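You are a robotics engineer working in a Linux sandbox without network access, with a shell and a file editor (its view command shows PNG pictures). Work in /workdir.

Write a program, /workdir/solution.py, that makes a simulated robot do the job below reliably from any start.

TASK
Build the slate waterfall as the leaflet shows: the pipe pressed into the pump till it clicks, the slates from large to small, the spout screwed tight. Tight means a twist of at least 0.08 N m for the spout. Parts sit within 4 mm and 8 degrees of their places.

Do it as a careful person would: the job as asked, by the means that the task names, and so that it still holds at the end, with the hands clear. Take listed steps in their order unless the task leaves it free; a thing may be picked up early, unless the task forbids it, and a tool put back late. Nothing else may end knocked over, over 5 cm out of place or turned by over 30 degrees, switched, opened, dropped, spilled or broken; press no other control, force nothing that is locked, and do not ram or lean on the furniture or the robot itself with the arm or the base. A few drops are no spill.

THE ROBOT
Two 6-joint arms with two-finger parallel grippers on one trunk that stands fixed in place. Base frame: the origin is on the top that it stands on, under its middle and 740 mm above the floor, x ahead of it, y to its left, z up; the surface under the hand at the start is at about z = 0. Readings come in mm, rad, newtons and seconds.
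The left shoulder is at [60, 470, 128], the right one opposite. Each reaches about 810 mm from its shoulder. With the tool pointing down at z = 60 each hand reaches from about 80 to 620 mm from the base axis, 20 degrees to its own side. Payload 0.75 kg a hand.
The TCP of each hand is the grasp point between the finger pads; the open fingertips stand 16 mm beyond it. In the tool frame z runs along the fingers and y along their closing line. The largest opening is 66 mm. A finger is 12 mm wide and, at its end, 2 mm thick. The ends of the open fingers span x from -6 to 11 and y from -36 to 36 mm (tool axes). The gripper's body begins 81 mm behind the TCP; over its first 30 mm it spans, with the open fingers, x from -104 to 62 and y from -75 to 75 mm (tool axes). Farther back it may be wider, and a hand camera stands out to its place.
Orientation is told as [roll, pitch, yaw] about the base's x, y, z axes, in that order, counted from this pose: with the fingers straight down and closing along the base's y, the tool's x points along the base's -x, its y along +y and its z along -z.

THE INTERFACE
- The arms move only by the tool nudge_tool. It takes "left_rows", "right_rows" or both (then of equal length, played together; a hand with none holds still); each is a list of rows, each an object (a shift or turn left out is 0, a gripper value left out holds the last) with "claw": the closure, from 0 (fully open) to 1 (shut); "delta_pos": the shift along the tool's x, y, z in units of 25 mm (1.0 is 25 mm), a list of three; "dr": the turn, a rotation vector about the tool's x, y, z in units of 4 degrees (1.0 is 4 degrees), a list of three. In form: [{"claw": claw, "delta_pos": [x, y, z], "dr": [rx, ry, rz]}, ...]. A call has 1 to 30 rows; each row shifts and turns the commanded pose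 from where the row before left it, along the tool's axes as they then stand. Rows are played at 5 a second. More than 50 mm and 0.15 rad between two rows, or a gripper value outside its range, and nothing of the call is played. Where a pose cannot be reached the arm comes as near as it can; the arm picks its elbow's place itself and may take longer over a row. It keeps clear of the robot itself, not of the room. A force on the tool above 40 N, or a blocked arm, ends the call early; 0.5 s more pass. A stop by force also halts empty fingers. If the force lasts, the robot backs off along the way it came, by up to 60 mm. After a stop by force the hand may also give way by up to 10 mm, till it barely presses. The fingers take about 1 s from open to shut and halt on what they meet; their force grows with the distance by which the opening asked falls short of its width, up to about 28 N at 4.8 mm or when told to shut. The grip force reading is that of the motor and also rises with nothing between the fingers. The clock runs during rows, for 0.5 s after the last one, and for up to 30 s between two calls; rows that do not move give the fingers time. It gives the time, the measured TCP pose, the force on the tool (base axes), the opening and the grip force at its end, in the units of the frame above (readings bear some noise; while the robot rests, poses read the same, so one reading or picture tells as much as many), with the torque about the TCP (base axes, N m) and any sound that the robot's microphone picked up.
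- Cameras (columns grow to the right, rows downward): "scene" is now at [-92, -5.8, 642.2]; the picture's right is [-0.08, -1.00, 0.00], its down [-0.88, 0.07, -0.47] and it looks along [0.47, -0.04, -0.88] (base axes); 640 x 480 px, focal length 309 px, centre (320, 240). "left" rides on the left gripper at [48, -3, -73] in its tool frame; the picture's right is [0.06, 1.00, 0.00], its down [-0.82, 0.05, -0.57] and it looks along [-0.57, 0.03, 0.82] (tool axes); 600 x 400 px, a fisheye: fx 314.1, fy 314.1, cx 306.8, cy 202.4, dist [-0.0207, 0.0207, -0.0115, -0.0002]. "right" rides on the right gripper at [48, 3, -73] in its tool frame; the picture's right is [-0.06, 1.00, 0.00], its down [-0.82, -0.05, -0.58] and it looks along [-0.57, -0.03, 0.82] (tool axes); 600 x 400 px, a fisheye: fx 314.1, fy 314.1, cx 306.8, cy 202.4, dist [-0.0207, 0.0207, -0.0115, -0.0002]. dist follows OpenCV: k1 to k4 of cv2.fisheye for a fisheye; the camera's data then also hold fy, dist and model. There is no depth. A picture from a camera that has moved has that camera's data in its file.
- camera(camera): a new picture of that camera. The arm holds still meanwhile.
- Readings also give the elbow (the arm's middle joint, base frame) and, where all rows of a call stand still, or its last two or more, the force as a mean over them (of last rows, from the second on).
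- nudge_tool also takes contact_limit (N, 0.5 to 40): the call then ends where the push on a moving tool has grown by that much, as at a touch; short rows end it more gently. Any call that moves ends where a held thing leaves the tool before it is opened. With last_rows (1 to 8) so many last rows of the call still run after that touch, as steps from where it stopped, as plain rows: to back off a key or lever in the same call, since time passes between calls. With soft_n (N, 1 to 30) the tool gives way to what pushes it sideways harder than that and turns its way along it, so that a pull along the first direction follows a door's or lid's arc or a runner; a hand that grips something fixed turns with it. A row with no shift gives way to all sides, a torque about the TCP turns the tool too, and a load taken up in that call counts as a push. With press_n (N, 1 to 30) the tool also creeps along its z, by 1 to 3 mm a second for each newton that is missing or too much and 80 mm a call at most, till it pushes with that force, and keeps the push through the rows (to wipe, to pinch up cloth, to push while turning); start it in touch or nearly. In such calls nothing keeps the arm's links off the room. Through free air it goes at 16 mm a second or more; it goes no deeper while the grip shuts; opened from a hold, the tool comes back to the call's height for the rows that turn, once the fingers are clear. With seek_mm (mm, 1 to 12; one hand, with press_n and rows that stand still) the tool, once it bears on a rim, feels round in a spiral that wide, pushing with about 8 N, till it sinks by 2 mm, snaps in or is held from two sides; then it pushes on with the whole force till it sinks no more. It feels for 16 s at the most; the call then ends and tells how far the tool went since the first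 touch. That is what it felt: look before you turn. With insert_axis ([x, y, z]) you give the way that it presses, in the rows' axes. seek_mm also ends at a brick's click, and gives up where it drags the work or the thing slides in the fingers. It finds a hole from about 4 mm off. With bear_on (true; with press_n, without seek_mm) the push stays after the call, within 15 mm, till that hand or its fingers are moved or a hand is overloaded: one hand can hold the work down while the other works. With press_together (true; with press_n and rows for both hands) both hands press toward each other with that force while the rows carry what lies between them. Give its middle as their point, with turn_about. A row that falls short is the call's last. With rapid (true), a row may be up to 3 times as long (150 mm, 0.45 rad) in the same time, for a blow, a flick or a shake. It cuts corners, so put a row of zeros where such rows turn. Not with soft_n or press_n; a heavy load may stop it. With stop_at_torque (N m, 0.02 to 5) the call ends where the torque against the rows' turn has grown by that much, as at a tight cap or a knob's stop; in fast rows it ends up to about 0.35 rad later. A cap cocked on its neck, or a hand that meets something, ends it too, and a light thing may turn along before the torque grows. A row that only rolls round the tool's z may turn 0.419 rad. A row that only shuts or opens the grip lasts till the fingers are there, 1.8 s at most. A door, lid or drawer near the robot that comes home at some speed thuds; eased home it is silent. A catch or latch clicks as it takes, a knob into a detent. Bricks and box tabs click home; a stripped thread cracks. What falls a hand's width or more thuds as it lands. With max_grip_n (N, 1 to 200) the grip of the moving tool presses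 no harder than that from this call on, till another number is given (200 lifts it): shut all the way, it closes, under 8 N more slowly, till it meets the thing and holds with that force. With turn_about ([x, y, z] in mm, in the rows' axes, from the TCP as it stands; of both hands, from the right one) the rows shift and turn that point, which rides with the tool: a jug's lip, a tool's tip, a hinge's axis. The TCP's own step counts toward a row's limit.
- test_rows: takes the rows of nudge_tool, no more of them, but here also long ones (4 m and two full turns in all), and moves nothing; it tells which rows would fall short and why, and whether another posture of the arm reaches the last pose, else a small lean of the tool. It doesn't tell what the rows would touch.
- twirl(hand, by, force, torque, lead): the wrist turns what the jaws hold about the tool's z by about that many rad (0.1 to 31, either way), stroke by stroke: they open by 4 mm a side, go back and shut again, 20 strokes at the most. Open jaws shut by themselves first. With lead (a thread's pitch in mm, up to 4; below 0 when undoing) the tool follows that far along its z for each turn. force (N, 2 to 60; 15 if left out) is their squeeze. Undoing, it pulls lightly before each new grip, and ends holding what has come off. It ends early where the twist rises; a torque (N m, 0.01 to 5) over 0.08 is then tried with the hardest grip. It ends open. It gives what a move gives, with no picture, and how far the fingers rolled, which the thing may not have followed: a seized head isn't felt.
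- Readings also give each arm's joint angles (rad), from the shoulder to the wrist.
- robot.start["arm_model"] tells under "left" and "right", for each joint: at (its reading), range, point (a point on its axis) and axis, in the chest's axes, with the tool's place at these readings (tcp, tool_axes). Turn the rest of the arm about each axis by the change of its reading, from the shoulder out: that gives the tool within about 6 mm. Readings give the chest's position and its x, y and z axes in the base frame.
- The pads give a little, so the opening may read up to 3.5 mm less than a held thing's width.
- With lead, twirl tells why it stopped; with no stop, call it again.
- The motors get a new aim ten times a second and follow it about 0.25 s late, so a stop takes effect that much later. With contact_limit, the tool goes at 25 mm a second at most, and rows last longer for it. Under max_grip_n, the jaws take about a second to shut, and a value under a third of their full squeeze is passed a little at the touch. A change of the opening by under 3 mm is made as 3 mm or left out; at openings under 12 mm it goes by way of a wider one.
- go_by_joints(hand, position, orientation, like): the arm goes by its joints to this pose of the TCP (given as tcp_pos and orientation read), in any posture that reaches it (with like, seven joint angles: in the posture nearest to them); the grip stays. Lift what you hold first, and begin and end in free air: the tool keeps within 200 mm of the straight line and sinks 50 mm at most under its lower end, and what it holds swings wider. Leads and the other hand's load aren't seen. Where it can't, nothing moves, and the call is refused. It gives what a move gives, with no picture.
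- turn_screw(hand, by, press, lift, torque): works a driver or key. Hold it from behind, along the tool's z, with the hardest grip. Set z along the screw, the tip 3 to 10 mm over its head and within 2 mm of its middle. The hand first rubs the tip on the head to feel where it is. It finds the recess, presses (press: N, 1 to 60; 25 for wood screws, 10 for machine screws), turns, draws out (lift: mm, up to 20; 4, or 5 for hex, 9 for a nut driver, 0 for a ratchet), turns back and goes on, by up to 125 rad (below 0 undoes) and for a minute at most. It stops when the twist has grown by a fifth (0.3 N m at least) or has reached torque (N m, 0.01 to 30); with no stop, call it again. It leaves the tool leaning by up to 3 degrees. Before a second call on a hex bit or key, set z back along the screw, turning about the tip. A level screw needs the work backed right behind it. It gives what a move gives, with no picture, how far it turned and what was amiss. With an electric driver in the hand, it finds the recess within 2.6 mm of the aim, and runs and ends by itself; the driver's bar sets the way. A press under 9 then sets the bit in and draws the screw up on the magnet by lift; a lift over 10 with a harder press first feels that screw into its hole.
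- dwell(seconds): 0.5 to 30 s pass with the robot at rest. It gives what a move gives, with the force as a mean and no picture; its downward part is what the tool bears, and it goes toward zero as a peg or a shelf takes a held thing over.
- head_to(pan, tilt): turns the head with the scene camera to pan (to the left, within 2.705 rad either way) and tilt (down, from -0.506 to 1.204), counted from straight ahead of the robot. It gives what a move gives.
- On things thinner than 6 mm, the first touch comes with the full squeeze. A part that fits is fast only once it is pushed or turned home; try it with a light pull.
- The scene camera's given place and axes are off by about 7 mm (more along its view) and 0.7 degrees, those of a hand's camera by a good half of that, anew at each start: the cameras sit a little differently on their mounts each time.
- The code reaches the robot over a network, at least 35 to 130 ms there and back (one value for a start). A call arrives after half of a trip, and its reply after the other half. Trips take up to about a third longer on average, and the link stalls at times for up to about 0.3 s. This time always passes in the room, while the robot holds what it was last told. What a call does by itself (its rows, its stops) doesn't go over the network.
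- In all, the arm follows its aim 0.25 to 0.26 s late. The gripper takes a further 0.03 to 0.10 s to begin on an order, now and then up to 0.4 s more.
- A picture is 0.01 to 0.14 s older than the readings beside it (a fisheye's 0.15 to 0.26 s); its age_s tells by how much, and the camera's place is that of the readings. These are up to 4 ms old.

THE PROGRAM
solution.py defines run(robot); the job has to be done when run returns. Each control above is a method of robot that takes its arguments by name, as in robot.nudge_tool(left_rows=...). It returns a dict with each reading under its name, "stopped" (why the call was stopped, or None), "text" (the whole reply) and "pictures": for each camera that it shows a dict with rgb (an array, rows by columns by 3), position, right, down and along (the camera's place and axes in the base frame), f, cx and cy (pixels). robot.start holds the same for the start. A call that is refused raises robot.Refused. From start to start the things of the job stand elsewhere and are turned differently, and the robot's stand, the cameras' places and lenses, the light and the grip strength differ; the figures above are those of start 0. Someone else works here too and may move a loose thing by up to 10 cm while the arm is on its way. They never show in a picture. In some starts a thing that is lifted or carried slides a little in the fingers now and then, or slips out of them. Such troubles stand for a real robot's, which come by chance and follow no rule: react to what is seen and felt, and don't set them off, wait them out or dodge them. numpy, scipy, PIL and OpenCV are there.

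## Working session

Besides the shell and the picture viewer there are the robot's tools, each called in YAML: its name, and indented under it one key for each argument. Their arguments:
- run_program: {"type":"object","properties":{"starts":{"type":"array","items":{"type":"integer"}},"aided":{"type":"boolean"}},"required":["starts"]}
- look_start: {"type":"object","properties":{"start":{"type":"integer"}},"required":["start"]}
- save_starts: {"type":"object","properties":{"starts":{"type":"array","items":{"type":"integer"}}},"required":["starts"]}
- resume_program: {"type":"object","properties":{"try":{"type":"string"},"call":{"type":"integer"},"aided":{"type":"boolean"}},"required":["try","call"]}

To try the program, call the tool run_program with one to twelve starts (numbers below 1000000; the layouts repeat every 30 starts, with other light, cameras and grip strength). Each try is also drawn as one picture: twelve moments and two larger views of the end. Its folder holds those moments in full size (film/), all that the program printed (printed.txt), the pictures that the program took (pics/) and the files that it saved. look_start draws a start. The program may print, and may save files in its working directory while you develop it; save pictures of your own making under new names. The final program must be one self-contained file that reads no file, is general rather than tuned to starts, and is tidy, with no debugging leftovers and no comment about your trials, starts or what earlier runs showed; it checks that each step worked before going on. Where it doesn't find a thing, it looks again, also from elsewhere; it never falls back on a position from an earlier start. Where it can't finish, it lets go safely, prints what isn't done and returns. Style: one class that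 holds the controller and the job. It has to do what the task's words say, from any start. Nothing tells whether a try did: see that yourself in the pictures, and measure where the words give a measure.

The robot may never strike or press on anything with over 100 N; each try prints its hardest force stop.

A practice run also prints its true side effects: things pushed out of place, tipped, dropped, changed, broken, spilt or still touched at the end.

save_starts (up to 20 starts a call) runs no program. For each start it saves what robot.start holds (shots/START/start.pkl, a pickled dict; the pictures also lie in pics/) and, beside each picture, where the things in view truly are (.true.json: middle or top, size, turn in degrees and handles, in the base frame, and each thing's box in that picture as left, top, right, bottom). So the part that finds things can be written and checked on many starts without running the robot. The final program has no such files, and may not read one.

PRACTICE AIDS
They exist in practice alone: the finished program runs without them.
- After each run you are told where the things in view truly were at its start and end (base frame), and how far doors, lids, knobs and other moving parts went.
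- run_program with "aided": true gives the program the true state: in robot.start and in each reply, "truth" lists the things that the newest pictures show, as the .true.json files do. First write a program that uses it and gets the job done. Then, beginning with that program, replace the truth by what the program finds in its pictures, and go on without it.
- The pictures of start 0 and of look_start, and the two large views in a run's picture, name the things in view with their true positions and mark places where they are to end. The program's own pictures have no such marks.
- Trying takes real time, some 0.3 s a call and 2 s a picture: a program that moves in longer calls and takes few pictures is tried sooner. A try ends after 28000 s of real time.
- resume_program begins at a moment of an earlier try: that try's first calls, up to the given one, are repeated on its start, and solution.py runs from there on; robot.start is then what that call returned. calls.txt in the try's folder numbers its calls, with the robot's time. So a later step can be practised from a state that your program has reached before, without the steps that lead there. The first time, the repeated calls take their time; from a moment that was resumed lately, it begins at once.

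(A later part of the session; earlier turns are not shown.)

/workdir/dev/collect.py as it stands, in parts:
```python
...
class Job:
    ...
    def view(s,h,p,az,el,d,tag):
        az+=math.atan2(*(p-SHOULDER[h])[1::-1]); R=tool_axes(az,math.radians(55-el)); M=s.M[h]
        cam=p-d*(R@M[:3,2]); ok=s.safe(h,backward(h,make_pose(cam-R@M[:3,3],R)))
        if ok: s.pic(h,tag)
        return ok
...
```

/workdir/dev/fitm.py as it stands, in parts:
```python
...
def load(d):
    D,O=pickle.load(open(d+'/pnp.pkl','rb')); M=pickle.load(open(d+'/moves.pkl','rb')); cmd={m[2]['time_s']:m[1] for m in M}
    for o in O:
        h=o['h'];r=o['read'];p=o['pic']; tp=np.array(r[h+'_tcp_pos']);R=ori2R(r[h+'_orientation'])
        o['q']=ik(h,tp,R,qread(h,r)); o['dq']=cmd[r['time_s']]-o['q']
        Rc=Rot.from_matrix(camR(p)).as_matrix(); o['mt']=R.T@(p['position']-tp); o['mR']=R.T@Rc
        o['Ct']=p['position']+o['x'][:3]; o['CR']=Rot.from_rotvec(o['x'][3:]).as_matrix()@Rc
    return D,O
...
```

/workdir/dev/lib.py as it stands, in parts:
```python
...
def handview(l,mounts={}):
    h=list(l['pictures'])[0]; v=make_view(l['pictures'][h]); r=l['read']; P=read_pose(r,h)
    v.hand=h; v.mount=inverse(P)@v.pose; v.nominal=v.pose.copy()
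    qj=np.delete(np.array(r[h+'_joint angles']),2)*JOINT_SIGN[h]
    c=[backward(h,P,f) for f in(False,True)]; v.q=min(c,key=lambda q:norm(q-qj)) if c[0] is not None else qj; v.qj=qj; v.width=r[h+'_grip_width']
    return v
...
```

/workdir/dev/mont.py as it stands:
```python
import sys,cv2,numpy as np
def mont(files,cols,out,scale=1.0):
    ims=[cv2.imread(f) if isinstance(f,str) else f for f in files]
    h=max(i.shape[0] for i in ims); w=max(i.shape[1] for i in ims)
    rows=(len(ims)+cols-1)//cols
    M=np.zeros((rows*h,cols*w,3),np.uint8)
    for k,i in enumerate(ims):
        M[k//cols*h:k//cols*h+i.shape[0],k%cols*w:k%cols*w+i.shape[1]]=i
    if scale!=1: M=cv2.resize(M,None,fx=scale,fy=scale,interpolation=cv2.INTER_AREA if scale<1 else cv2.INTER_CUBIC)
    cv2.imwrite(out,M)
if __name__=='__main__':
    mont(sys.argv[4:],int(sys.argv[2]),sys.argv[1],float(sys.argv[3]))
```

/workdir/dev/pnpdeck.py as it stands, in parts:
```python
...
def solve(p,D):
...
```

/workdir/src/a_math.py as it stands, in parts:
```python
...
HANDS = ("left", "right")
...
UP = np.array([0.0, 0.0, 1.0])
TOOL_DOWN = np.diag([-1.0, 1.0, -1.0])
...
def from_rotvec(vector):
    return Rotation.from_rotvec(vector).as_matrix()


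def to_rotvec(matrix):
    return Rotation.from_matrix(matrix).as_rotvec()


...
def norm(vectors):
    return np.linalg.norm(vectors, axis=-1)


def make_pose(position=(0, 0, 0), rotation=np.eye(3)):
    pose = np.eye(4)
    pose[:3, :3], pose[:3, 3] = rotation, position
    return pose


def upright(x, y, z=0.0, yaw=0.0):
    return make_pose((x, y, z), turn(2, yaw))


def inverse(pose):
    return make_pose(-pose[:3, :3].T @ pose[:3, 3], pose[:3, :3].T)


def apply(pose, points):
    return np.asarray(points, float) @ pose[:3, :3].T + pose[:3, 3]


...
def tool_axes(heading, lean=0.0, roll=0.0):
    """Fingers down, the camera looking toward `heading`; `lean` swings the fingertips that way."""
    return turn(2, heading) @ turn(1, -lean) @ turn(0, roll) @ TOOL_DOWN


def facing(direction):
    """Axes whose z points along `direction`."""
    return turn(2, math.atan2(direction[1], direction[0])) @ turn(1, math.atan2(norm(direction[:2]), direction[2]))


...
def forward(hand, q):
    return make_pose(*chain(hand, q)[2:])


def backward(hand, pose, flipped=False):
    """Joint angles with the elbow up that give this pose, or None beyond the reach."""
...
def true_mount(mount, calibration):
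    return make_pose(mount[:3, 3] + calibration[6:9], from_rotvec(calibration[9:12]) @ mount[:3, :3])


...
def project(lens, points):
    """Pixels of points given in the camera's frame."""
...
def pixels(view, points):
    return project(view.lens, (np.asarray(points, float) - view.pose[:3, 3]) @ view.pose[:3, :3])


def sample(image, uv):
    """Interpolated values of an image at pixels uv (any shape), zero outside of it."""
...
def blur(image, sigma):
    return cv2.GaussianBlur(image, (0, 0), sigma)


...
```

View /workdir/view/a.png

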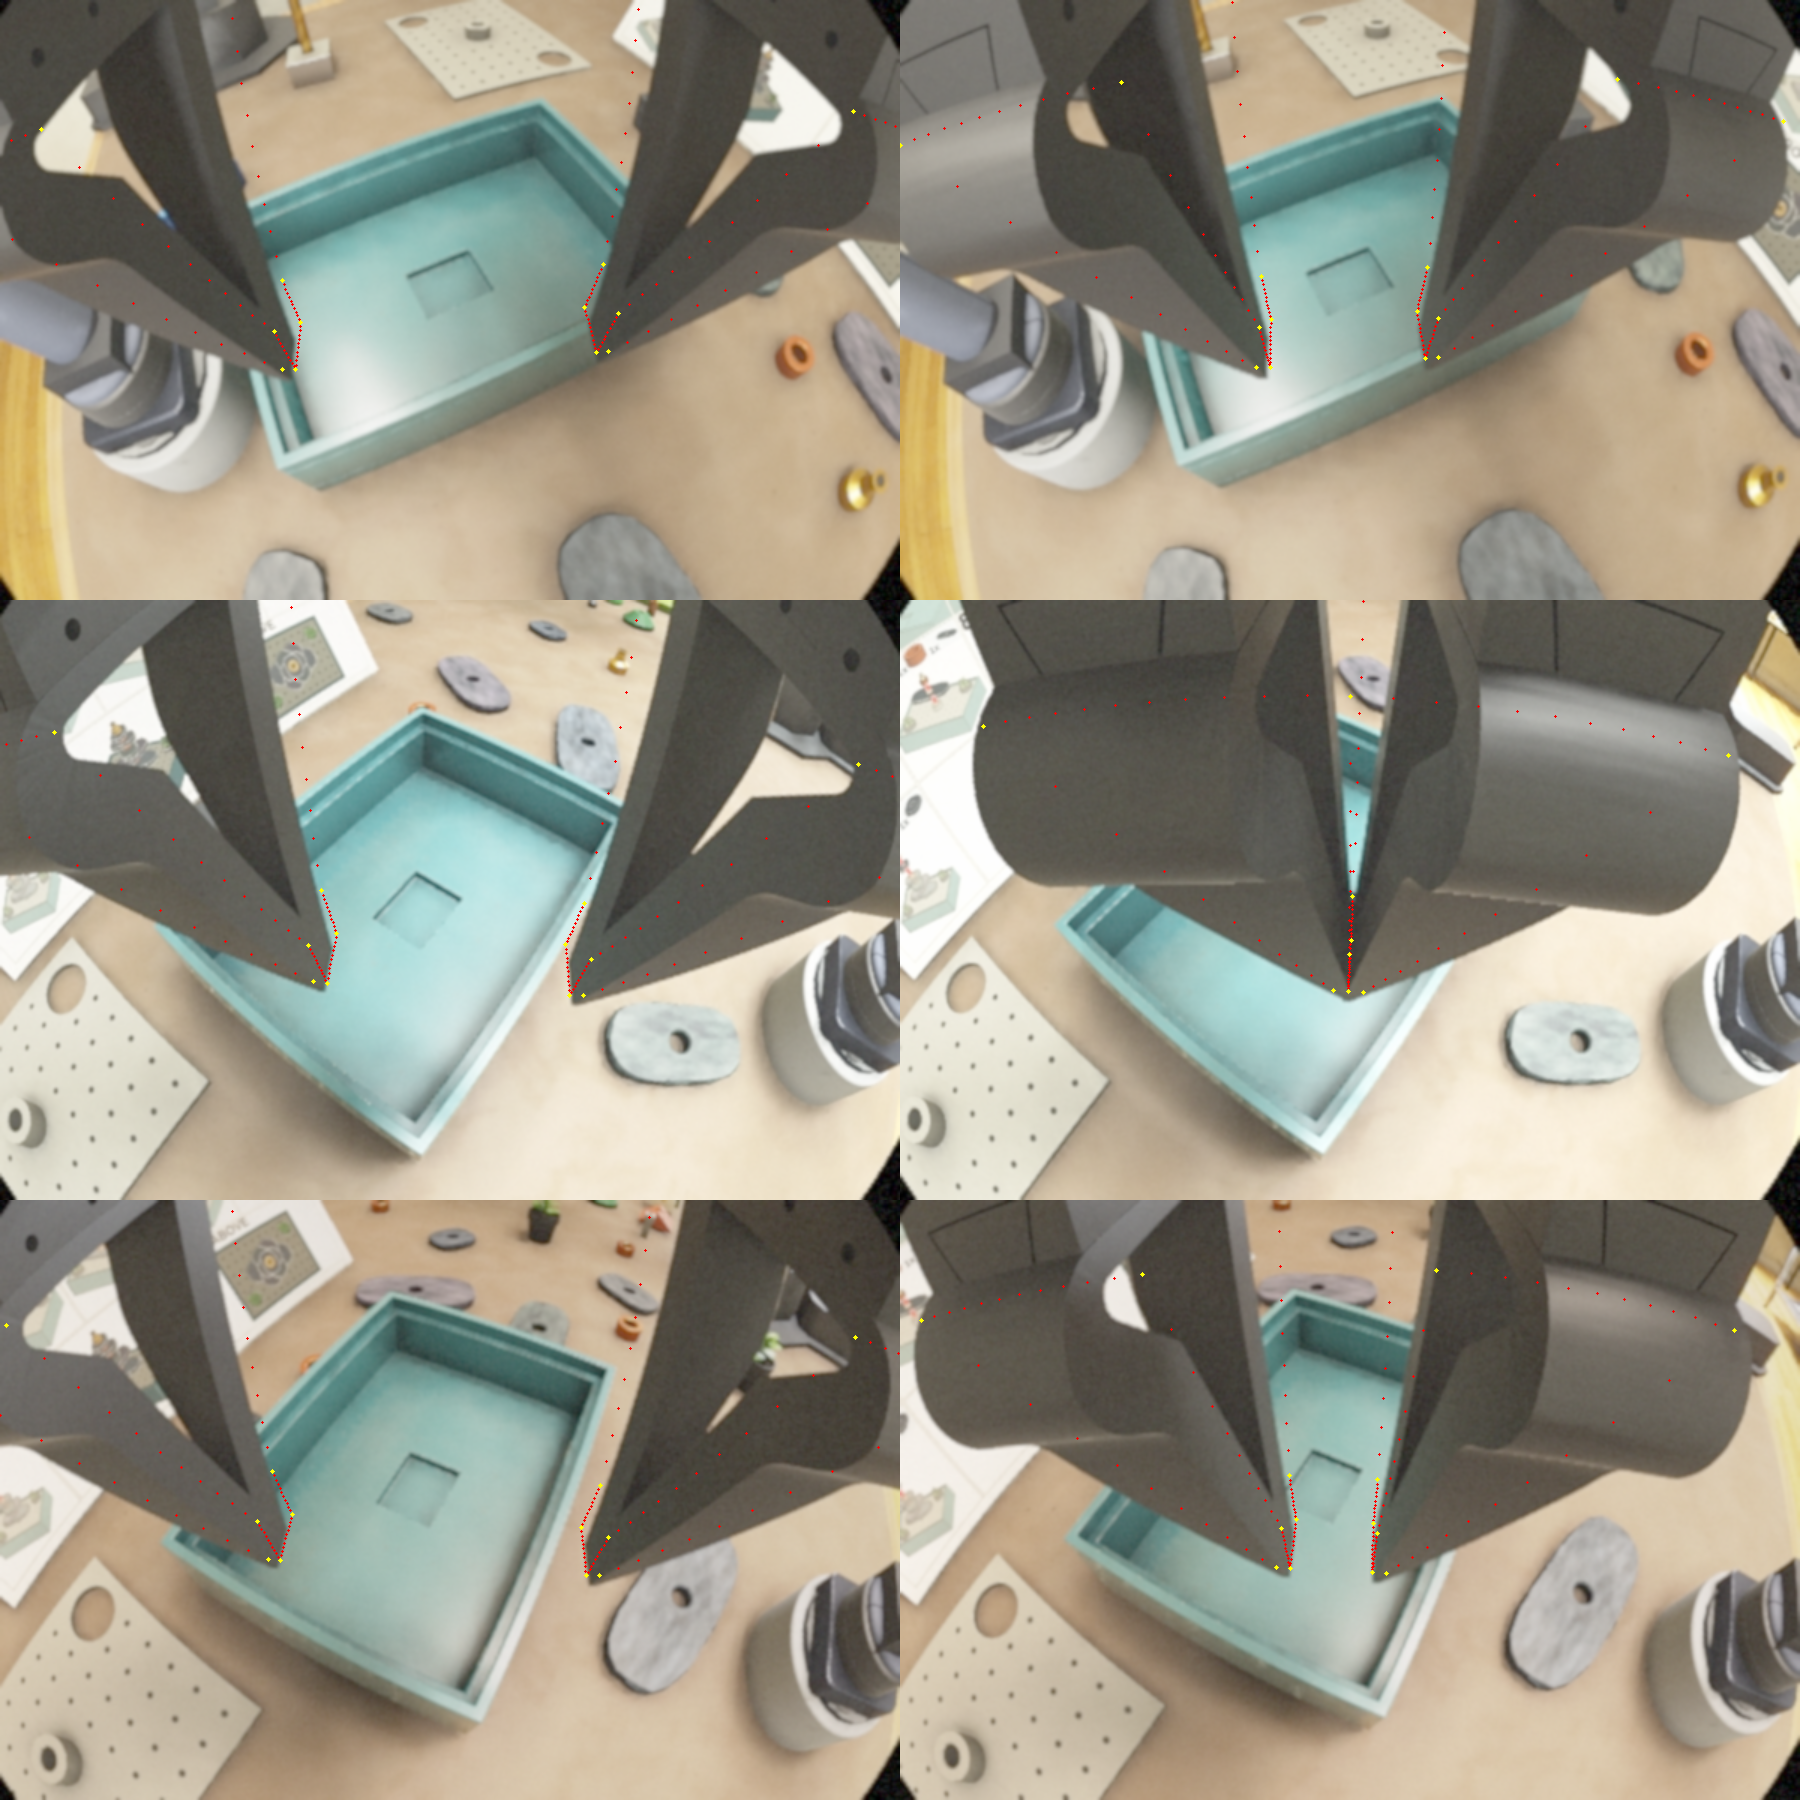

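View /workdir/view/b.png

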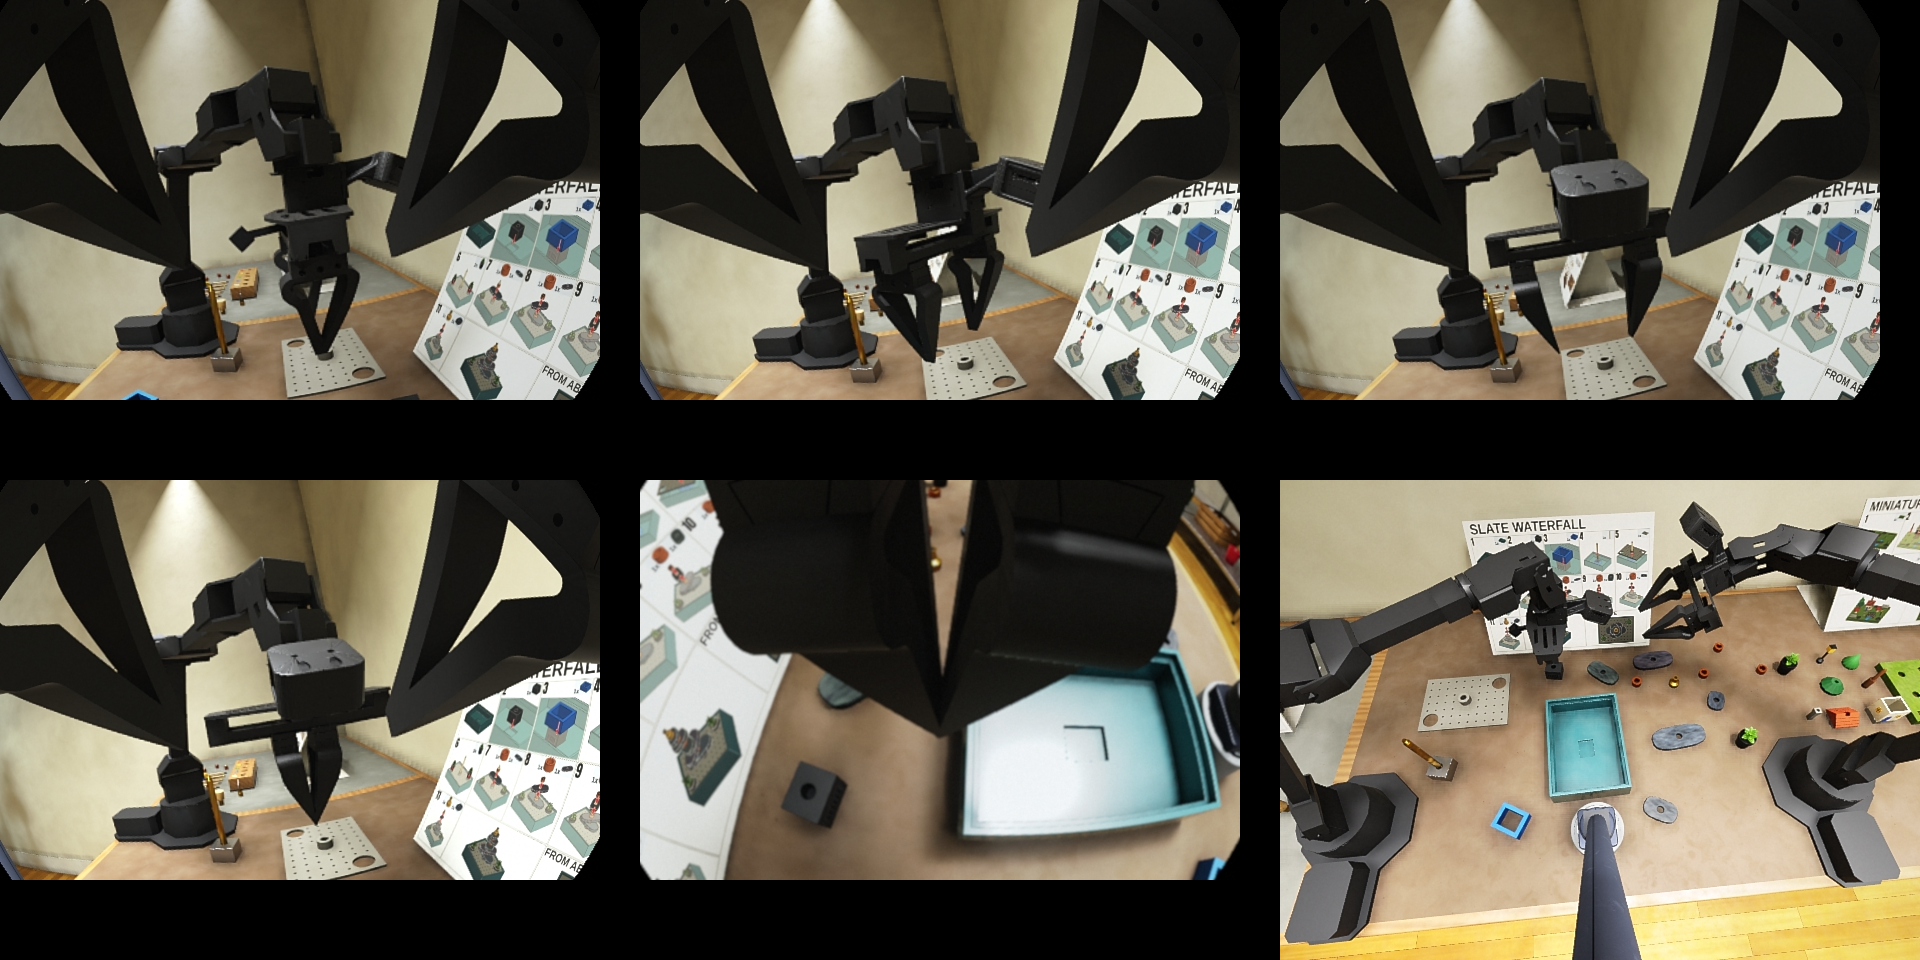

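```bash
cd /workdir; cat > src/b_edges.py <<'E'
# ---------------------------------------------------------------- fitting the edges of a part to pictures
# A shape has a table of edge samples: point, tangent, the normals of the two faces that meet there,
# and how rough the edge is. Round parts also list the pieces of their profile (radius and height
# at both ends), whose flanks depend on the viewpoint.

def circle(diameter, centre=(0, 0), count=48):
    angles = np.arange(count) * 2 * math.pi / count
    return centre + diameter / 2 * np.c_[np.cos(angles), np.sin(angles)]


def rectangle(length, width):
    return np.array([(1, -1), (1, 1), (-1, 1), (-1, -1)]) * (length / 2, width / 2)


def oval(length, width):
    unit = circle(2, count=64)
    return np.sign(unit) * np.abs(unit) ** (2 / 3) * (length / 2, width / 2)


def loop(outline, z, face=1, rough=0.0):
    """Samples along an outline that runs anticlockwise round solid matter, or clockwise round a hole.
    It bounds a top (`face` 1) or an underside (-1)."""
    ring = np.vstack([outline, outline[:1]])
    along = np.r_[0, np.cumsum(norm(np.diff(ring, axis=0)))]
    count = int(4 * math.sqrt(along[-1]))
    at = (np.arange(count) + 0.5) / count * along[-1]

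    def point(s):
        return np.c_[np.interp(s, along, ring[:, 0]), np.interp(s, along, ring[:, 1]), np.full(count, z)]

    tangents = point(at + 0.3) - point(at - 0.3)
    tangents /= norm(tangents)[:, None]
    return np.c_[point(at), tangents, np.cross(tangents, UP), np.tile(np.r_[face * UP, rough], (count, 1))]


def hole(outline, z):
    return loop(outline[::-1], z)


def box_edges(length, width, height):
    outline = rectangle(length, width)
    corners = [[x, y, z, 0, 0, 1, np.sign(x), 0, 0, 0, np.sign(y), 0, 0]
               for x, y in outline for z in np.linspace(0, height, 10)[2:-1]]
    return np.vstack([loop(outline, height), loop(outline, 0, -1, rough=1.0)[::2], corners])


def flanks(profile, eye):
    """Samples along the outline of a round part as it is seen from `eye` (in its own frame)."""
    rows = []
    heading, distance = math.atan2(eye[1], eye[0]), norm(eye[:2]) + 1e-6
    for r0, z0, r1, z1 in profile:
        slope = (r1 - r0) / (z1 - z0)
        cosine = (r0 + slope * (eye[2] - z0)) / distance
        for side in (-1, 1) if abs(cosine) < 0.7 and distance > 0.3 * abs(eye[2] - z0) else ():
            angle = heading + side * math.acos(cosine)
            outward = np.array([math.cos(angle), math.sin(angle), 0])
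            tangent = (outward * slope + UP) / math.hypot(slope, 1)
            for z in np.linspace(z0, z1, int(2 * math.sqrt(z1 - z0)) + 2)[1:-1]:
                rows.append(np.r_[outward * (r0 + slope * (z - z0)) + z * UP, tangent, outward, 0, 0, 0, 0])
    return np.array(rows).reshape(-1, 13)


def visible_edges(view, shape, pose):
    """The samples that face the camera, with their pixels and outward normals in the picture."""
    eye = apply(inverse(pose), view.pose[:3, 3])
    table = np.vstack([shape.edges, flanks(shape.profile, eye)])
    sight = eye - table[:, :3]
    sight /= norm(sight)[:, None]
    toward = np.c_[(sight * table[:, 6:9]).sum(1), (sight * table[:, 9:12]).sum(1)]
    crease = (toward.min(1) > 0.05) & (table[:, 11] == 1)
    shown = crease | (toward.max(1) > 0.05) & (toward.min(1) < 0) | ~table[:, 9:12].any(1)
    table, crease = table[shown], crease[shown]
    uv, ahead, outward = pixels(view, apply(pose, table[:, :3] + 0.2 * np.stack([0 * table[:, :3], table[:, 3:6],
                                                                               table[:, 6:9]])))
    normals = (ahead - uv)[:, ::-1] * (1, -1) / (norm(ahead - uv)[:, None] + 1e-9)
    normals *= np.where(((outward - uv) * normals).sum(1) < 0, -1, 1)[:, None]
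    return Record(points=table[:, :3], uv=uv, normals=normals, crease=crease,
                  outer=(table[:, :2] * table[:, 6:8]).sum(1) > 0,
                  slack=np.hypot(1, table[:, 12] * view.lens.fx / norm(eye - table[:, :3])))


def edge_field(view, sigma):
    """Direction (as a doubled angle) and distinctness (0 to 1) of the colour edges at one scale."""
    if sigma not in view.fields:
        image = blur(view.tones * np.float32([1, 0.8, 0.8]), sigma)
        du, dv = (cv2.Sobel(image, cv2.CV_32F, *order) / 8 for order in ((1, 0), (0, 1)))
        uu, vv, uv = (du * du).sum(2), (dv * dv).sum(2), (du * dv).sum(2)
        view.fields[sigma] = np.dstack([uu - vv, 2 * uv]) / (uu + vv + (0.06 / (sigma + 0.7)) ** 2)[..., None]
    return view.fields[sigma] * view.free[..., None]


def search(view, shape, pose, reach, turns=(0.0,), swing=False):
    """The pose, slid by up to `reach` in its own plane and turned by one of `turns`, whose edges match best.
    With `swing` it is swung about the camera instead, as when the camera's aim is in doubt."""
    middle = apply(pose, shape.middle * UP)
    eye = make_pose(view.pose[:3, 3], facing(middle - view.pose[:3, 3]))
    distance = norm(middle - eye[:3, 3])

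    def moved(x, y, angle):
        if swing:
            return eye @ make_pose(rotation=from_rotvec([x / distance, y / distance, angle])) @ inverse(eye) @ pose
        return pose @ upright(x, y, 0, angle)

    pixel = distance / view.lens.fx
    for stride, sigma, span in ((2 * pixel, 1.3, reach), (0.7 * pixel, 0.4, 3 * pixel)):
        steps = np.arange(-math.ceil(span / stride), math.ceil(span / stride) + 1) * stride
        grid = np.stack(np.meshgrid(steps, steps), -1).reshape(-1, 2)
        grid = grid[norm(grid) <= span + stride / 2]
        field, best = edge_field(view, sigma), (-2.0, pose)
        for angle in turns:
            edges = visible_edges(view, shape, moved(0, 0, angle))
            slide = np.stack([pixels(view, apply(moved(*axis, angle), edges.points)) - edges.uv for axis in np.eye(2)])
            doubled = np.c_[edges.normals[:, 0] ** 2 - edges.normals[:, 1] ** 2, 2 * edges.normals.prod(1)]
            scores = (sample(field, edges.uv + np.tensordot(grid, slide, 1)) * doubled).sum((1, 2)) / (len(doubled) + 1)
            if scores.max() > best[0]:
                best = (scores.max(), moved(*grid[scores.argmax()], angle))
        pose = best[1]
        turns = np.array([-0.5, -0.25, 0, 0.25, 0.5]) * (turns[1] - turns[0]) if len(turns) > 1 else (0.0,)
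    return pose


def match_edges(view, shape, pose, reach):
    """Looks up to `reach` pixels across each sample for an edge. Brightness has to drop across a crease,
    and the shape's tint, if it has one, across its outline."""
    edges = visible_edges(view, shape, pose)
    widest = reach + edges.slack.max(initial=1) - 1
    offsets = np.arange(-math.ceil(widest) - 1.5, widest + 2, 0.5)
    lines = edges.uv[:, None] + offsets[:, None] * edges.normals[:, None]
    seen = sample(view.free, lines[:, np.abs(offsets) <= 2.5]).min(1) > 0.99
    along = edges.normals[:, None, ::-1] * (1, -1)
    colours = sum(sample(view.rgb, lines + side * along) for side in (-1, 0, 1)) / 3
    drop = (colours[:, :-2] - colours[:, 2:]) / (colours.mean((1, 2))[:, None, None] + 25)
    strength = np.where(edges.crease[:, None] & shape.matt, drop.mean(2), norm(drop) / 1.7)
    if shape.tint is not None:
        strength = np.where((edges.outer & ~edges.crease)[:, None], drop @ shape.tint, strength)
    strength = strength * (sample(view.free, lines[:, 1:-1]) > 0.99)
    before, middle, after, offsets = strength[:, :-2], strength[:, 1:-1], strength[:, 2:], offsets[2:-2]
    share = offsets / (reach + edges.slack[:, None] - 1)
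    peaks = np.where((middle > before) & (middle >= after) & (np.abs(share) <= 1), np.maximum(middle, 0), 0)
    best = np.arange(len(peaks)), (np.sqrt(peaks) * np.exp(-0.7 * share ** 2)).argmax(1)
    offset = offsets[best[1]] + np.clip(0.25 * (after - before)[best] / ((2 * middle - before - after)[best] + 1e-9),
                                        -0.5, 0.5)
    return Record(view=view, points=edges.points[seen], uv=(edges.uv + offset[:, None] * edges.normals)[seen],
                  normals=(edges.normals / edges.slack[:, None])[seen],
                  weight=np.clip((peaks[best] - 0.015) / 0.06, 0, 1)[seen], total=max(len(seen), 1))


def fit(views, shape, pose, spread, reaches=(3, 2, 2), prior=None):
    """Moves a pose till the shape's edges lie on those in the views. `spread` tells how far it is expected
    to shift along, and to turn about, the shape's axes at its middle; zero fixes that freedom.
    The result's support is the share of the unhidden samples that found their edge."""
    prior = pose if prior is None else prior
    centre = upright(0, 0, shape.middle)
    free = np.flatnonzero(spread)
    spread = np.asarray(spread, float)[free]

    def moved(change):
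        full = np.zeros(6)
        full[free] = change * spread
        return prior @ centre @ make_pose(full[:3], from_rotvec(full[3:])) @ inverse(centre)

    def misfit(change):
        there = moved(change)
        return np.concatenate([((pixels(m.view, apply(there, m.points)) - m.uv) * m.normals).sum(1) for m in matches])

    start = inverse(prior @ centre) @ pose @ centre
    change = np.r_[start[:3, 3], to_rotvec(start[:3, :3])][free] / spread
    for reach in reaches:
        matches = [match_edges(view, shape, moved(change), reach) for view in views]
        strength = np.concatenate([m.weight for m in matches])
        errors = misfit(change)
        slopes = np.stack([(misfit(change + 1e-3 * axis) - errors) * 1e3 for axis in np.eye(len(free))], 1)
        step = np.zeros(len(free))
        for width in np.linspace(reach, max(0.3 * reach, 0.8), 4):
            weights = strength / (1 + ((errors + slopes @ step) / width) ** 2) ** 2 / max(1.0, width) ** 2
            normal = slopes.T @ (slopes * weights[:, None]) + np.eye(len(free))
            step = -np.linalg.solve(normal, slopes.T @ (weights * errors) + change)
        change = change + step
    agree = np.minimum(strength * 2, 1) * (np.abs(misfit(change)) < 1.0)
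    for match, part in zip(matches, np.split(agree, np.cumsum([len(m.weight) for m in matches])[:-1])):
        match.agree = part
    doubt = np.zeros(6)
    doubt[free] = np.sqrt(np.diag(np.linalg.inv(normal))) * spread
    return Record(pose=moved(change), support=agree.sum() / (len(agree) + 2), doubt=doubt, matches=matches,
                  seen=len(agree) / sum(m.total for m in matches))


def hide(view, corners, margin=3):
    """Marks the convex body with these corners as hiding what lies behind it."""
    corners = np.asarray(corners, float)
    share = np.linspace(0, 1, 7)[:, None, None, None]
    points = apply(inverse(view.pose), (corners[:, None] * share + corners * (1 - share)).reshape(-1, 3))
    points = points[points[:, 2] > 0.15 * norm(points)]
    if len(points):
        outline = cv2.convexHull(np.int32(np.round(project(view.lens, points))))
        cv2.fillConvexPoly(view.free, outline, 0)
        cv2.polylines(view.free, [outline], True, 0, 2 * margin + 1)


def prism(outline, bottom, top):
    return np.vstack([np.c_[outline, np.full(len(outline), z)] for z in (bottom, top)])


E
cat > dev/t18.py <<'E'
from lib import *
from scipy.optimize import minimize
C=pickle.load(open('dev/cal3.pkl','rb')); D=[]
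for s in C:
  LL=pickle.load(open(f'runs/014_start{s}/log.pkl','rb'))
  for h in HANDS:
    L=[l for l in LL if l['tag']=='fingers' and h in l['pictures']]
    for k in (0,2,3):
        v=handview(L[k]); cal,M=C[s][h]; v.pose=true_mount(M,cal); v.dark=(v.rgb.max(2)<50); v.ok=v.free.copy(); v.ok[300:]*=0.2; D.append(v)
def mask(v,p):
    F=p.reshape(-1,3); v.free=np.ones_like(v.ok)
    for sg in(1,-1):
        for part in(F[[0,1,2,3,4,5,6]],F[[3,4,5,6,7,8,9]]): hide(v,apply(make_pose(),(part+(0,v.width/2,0))*(1,sg,1)),0)
    return v.free==0
def cost(p): return sum((((m:=mask(v,p))&~v.dark)*v.ok).sum()+2*((~m&v.dark)*v.ok).sum() for v in D)
p=np.array([(-4,0,16),(8,0,16),(8,2,16),(-18,1,-35),(21,1,-35),(21,16,-35),(-18,16,-35),(29,1,-52),(29,23,-52),(-22,10,-81)],float).ravel()
c=cost(p); free=[0,3,6,9,10,12,13,15,16,17,21,22,23,24,25,26,27,28]
for st in(2,1,1,.5):
    for i in free:
        for d in(st,-st):
            q=p.copy(); q[i]+=d; k=cost(q)
            if k<c: p,c=q,k; break
    print(c/len(D),p.reshape(-1,3).tolist())
ims=[]
for v in D[:12:2]:
    m=mask(v,p); im=np.uint8(255*(v.rgb/255).clip(0,1)**0.5)[:,:,::-1].copy(); im[cv2.morphologyEx(np.uint8(m),cv2.MORPH_GRADIENT,np.ones((2,2)))>0]=(0,0,255); ims.append(im[::-1,::-1])
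mont(ims,3,'view/a.png')
E
time python3 dev/t18.py
```

```text
27086.572 [[-2.0, 0.0, 16.0], [10.0, 0.0, 16.0], [8.0, 2.0, 16.0], [-16.0, 3.0, -35.0], [21.0, 1.0, -35.0], [21.0, 18.0, -35.0], [-18.0, 16.0, -35.0], [29.0, 1.0, -52.0], [31.0, 25.0, -54.0], [-20.0, 12.0, -81.0]]
26426.572 [[-1.0, 0.0, 16.0], [9.0, 0.0, 16.0], [8.0, 2.0, 16.0], [-15.0, 4.0, -35.0], [21.0, 1.0, -35.0], [21.0, 19.0, -36.0], [-18.0, 16.0, -35.0], [29.0, 1.0, -52.0], [31.0, 26.0, -55.0], [-20.0, 11.0, -81.0]]
26285.305 [[0.0, 0.0, 16.0], [8.0, 0.0, 16.0], [8.0, 2.0, 16.0], [-16.0, 4.0, -35.0], [21.0, 1.0, -35.0], [21.0, 20.0, -36.0], [-18.0, 16.0, -35.0], [29.0, 1.0, -52.0], [31.0, 27.0, -55.0], [-19.0, 10.0, -81.0]]
26233.375 [[0.5, 0.0, 16.0], [7.5, 0.0, 16.0], [8.0, 2.0, 16.0], [-16.0, 4.0, -35.0], [20.5, 1.0, -35.0], [21.0, 20.0, -36.5], [-18.0, 16.0, -35.0], [29.0, 1.0, -52.0], [31.0, 27.5, -55.0], [-19.0, 9.5, -81.0]]
real	0m3.285s
user	0m3.152s
sys	0m0.238s
```

View /workdir/view/a.png

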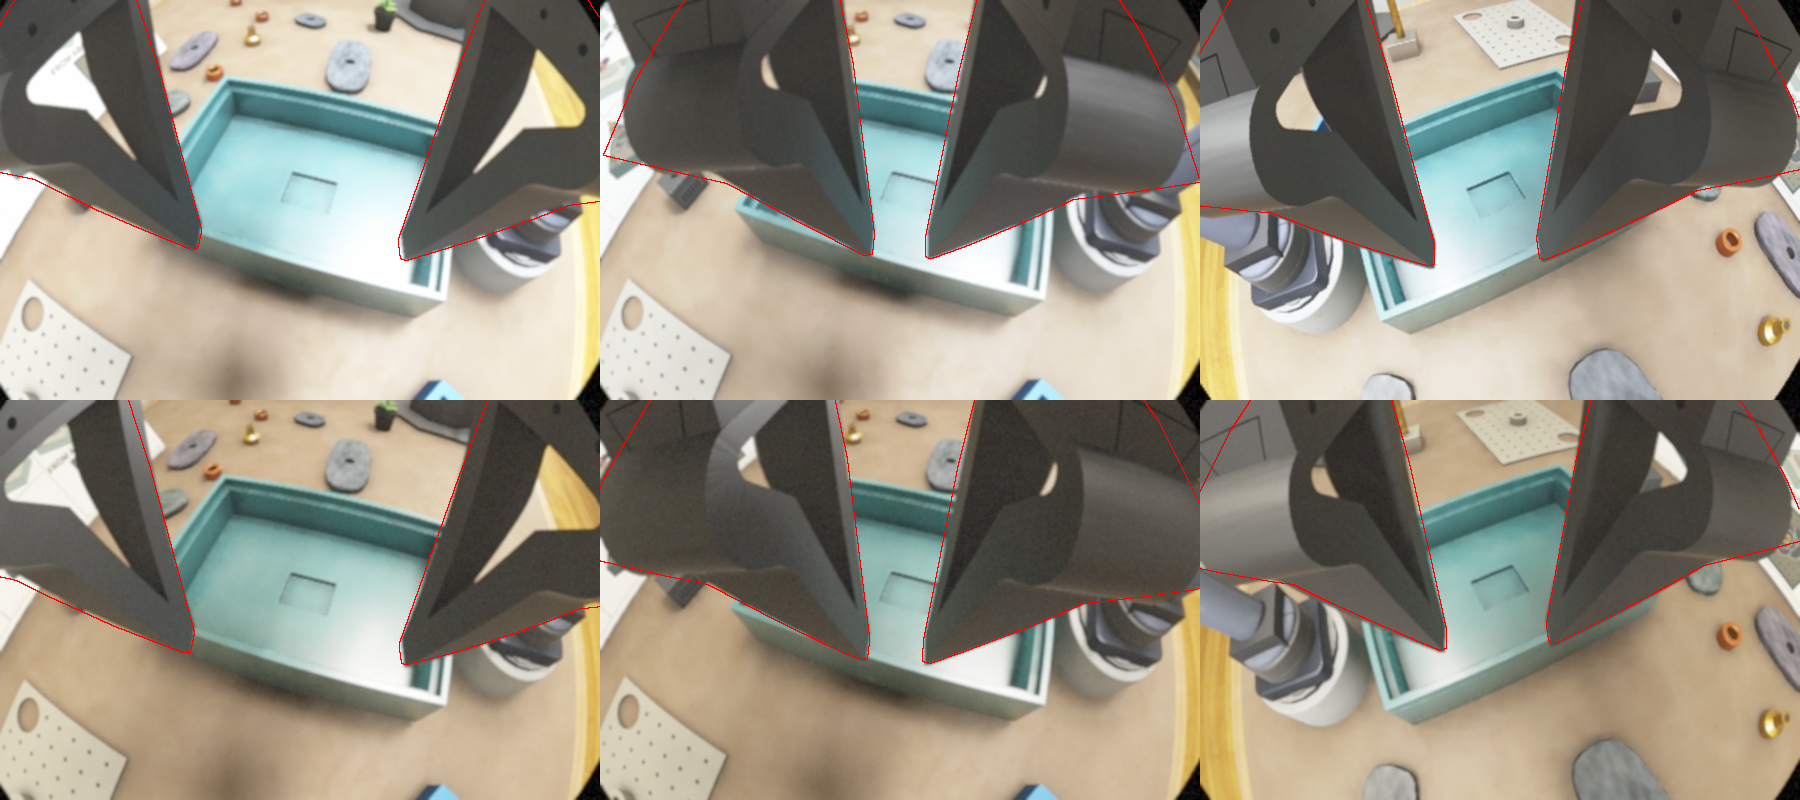

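```bash
cd /workdir; cat > src/c_parts.py <<'E'
# ---------------------------------------------------------------- the kit
# A part's frame has its origin under its middle and x along its length.

def make_shape(size, edges, patch, colour=None, profile=(), middle=None, tint=None, matt=True):
    """`patch` holds points on the part's face, and `colour` their redness and blueness beside the table's."""
    return Record(size=size, edges=np.vstack(edges), patch=patch, colour=colour, profile=profile, matt=matt,
                  middle=size[2] if middle is None else middle, round=bool(profile),
                  tint=None if tint is None else np.array(tint))


def level(outline, z):
    return np.c_[outline, np.full(len(outline), z)]


def make_slate(length, width):
    face = np.vstack([oval(length * share, width * share)[::4] for share in (0.5, 0.8)])
    edges = [loop(oval(length - 1.5, width - 1), 9, rough=0.8), hole(circle(14.4), 10)]
    return make_shape((length, width, 10), edges, level(face, 10), (-0.3, 0.35))


SLATES = ("largest slate", "large slate", "middle slate", "small slate", "smallest slate")
CUP_HOLES = ((78, 46), (-78, -46))
SHAPES = {
    "basin": make_shape((220, 160, 56), [box_edges(220, 160, 56), hole(rectangle(210, 150), 56)],
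                        loop(rectangle(205, 145), 50)[::4, :3], (-0.7, 0.3), tint=(-1, 0.6, 0.4)),
    "pump": make_shape((40, 32, 34), [box_edges(40, 32, 34), hole(circle(12), 34)],
                       loop(rectangle(30, 22), 34)[::2, :3], (-0.2, 0.25)),
    "jacket": make_shape((58, 50, 26), [box_edges(58, 50, 26), hole(rectangle(42, 34), 26)],
                         loop(rectangle(50, 42), 26)[::2, :3], (-0.7, 0.7)),
    "pipe": make_shape((12, 12, 158), [loop(circle(7.5), 158, rough=0.4)], level(np.zeros((12, 2)), np.linspace(70, 150, 12)),
                       (0.1, -0.5), [(6, 60, 6, 146), (4, 150, 4, 157)], matt=False),
    "stand": make_shape((44, 44, 30), [box_edges(44, 44, 30)], loop(rectangle(32, 32), 30)[::2, :3], (-0.2, 0.2)),
    "deck": make_shape((208, 148, 21), [loop(rectangle(208, 148), 6), loop(circle(27.5), 21), hole(circle(13.6), 21)] +
                       [hole(circle(35, centre), 6) for centre in CUP_HOLES],
                       np.vstack([loop(rectangle(100, 80), 6)[::4, :3], loop(rectangle(196, 136), 6)[::4, :3]]),
                       (-0.2, 0.15), middle=6),
    "cup": make_shape((38, 38, 66), [loop(circle(38), 37.5), loop(circle(28), 0, -1, rough=1.0)],
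                      level(circle(14, count=12), 52), (-0.5, -0.5), [(14, 0, 17, 29), (19, 30, 19, 37)], 37, matt=False),
    "spacer": make_shape((24, 24, 14), [loop(circle(23.8), 14), hole(circle(14.4), 14), loop(circle(24), 0, -1, 0.7)],
                         level(circle(19, count=12), 14), (0.5, -0.2), [(12, 0, 12, 14)]),
    "spout": make_shape((25, 25, 29), [loop(circle(14), 29), hole(circle(7.5), 29), loop(circle(25), 11.5, rough=0.4),
                                       loop(circle(25), 0, -1, 0.7)],
                        level(circle(18, count=12), 14), (0.1, -0.6), [(12.5, 0, 12.5, 11.5)], 20, matt=False),
    **{name: make_slate(124 - 18 * rank, 56 - 4 * rank) for rank, name in enumerate(SLATES)},
}


E
cat >> dev/lib.py <<'E'
KIND={'waterfall basin':'basin','cordless pump':'pump','filter jacket':'jacket','basin deck':'deck','riser pipe':'pipe','plant cup':'cup'}
def kind(n): return KIND.get(n,n)
def draw(view,items,scale=1,crop=None,gamma=1):
    im=cv2.resize(np.uint8(255*np.clip(view.rgb[:,:,::-1].astype(np.float32)/255,0,1)**gamma*(0.6+0.4*view.free[...,None])),None,fx=scale,fy=scale,interpolation=cv2.INTER_CUBIC)
    for shape,pose,col in items:
        for u,v in visible_edges(view,shape,pose).uv:
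            if abs(u)<2000 and abs(v)<2000: cv2.circle(im,(int(((u+.5)*scale-.5)*16),int(((v+.5)*scale-.5)*16)),10,col,-1,cv2.LINE_AA,4)
    if crop is not None:
        c,r=crop; im=cv2.getRectSubPix(im,(int(2*r*scale),int(2*r*scale)),(float(c[0]*scale),float(c[1]*scale)))
    return np.ascontiguousarray(im[::-1,::-1]) if view.lens.dist is not None else im
E
cat > dev/scan.py <<'E'
import pickle
def run(robot):
    rows={}
    for h in HANDS:
        r=robot.start; P=make_pose(r[h+'_tcp_pos'],Rotation.from_euler('xyz',r[h+'_orientation']).as_matrix()@TOOL_DOWN)
        q0=backward(h,P); q=backward(h,make_pose((170,(1 if h=='left' else -1)*620,330),tool_axes((1 if h=='left' else -1)*0.94))); rows[h+'_rows']=[]
        for u in np.linspace(0,1,26)[1:]:
            N=forward(h,q0+(q-q0)*(u*u*(3-2*u))); d=inverse(P)@N; P=N
            rows[h+'_rows'].append({'delta_pos':(d[:3,3]/25).tolist(),'dr':(to_rotvec(d[:3,:3])/math.radians(4)).tolist()})
    r=robot.nudge_tool(**rows); L=[]
    for pan in (-0.45,0.05,0.6):
        r=robot.head_to(pan=pan,tilt=1.0); p=dict(robot.camera(camera='scene')); p['read']=r; L.append(p)
    pickle.dump(L,open('log.pkl','wb'))
E
python3 - <<'E'
import sys; sys.path.insert(0,'/workdir/dev')
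from lib import *
ims=[]
for s in (36,45):
    L=pickle.load(open(f'runs/011_start{s}/log.pkl','rb'))
    ims+=[L[i]['pictures']['scene']['rgb'][:,:,::-1] for i in range(3)]
for s in (37,49):
    L=pickle.load(open(f'runs/011_start{s}/log.pkl','rb'))
    ims+=[L[i]['pictures']['scene']['rgb'][:,:,::-1] for i in range(3)]
mont(ims,3,'view/a.png')
E
```

```text
(no output)
```

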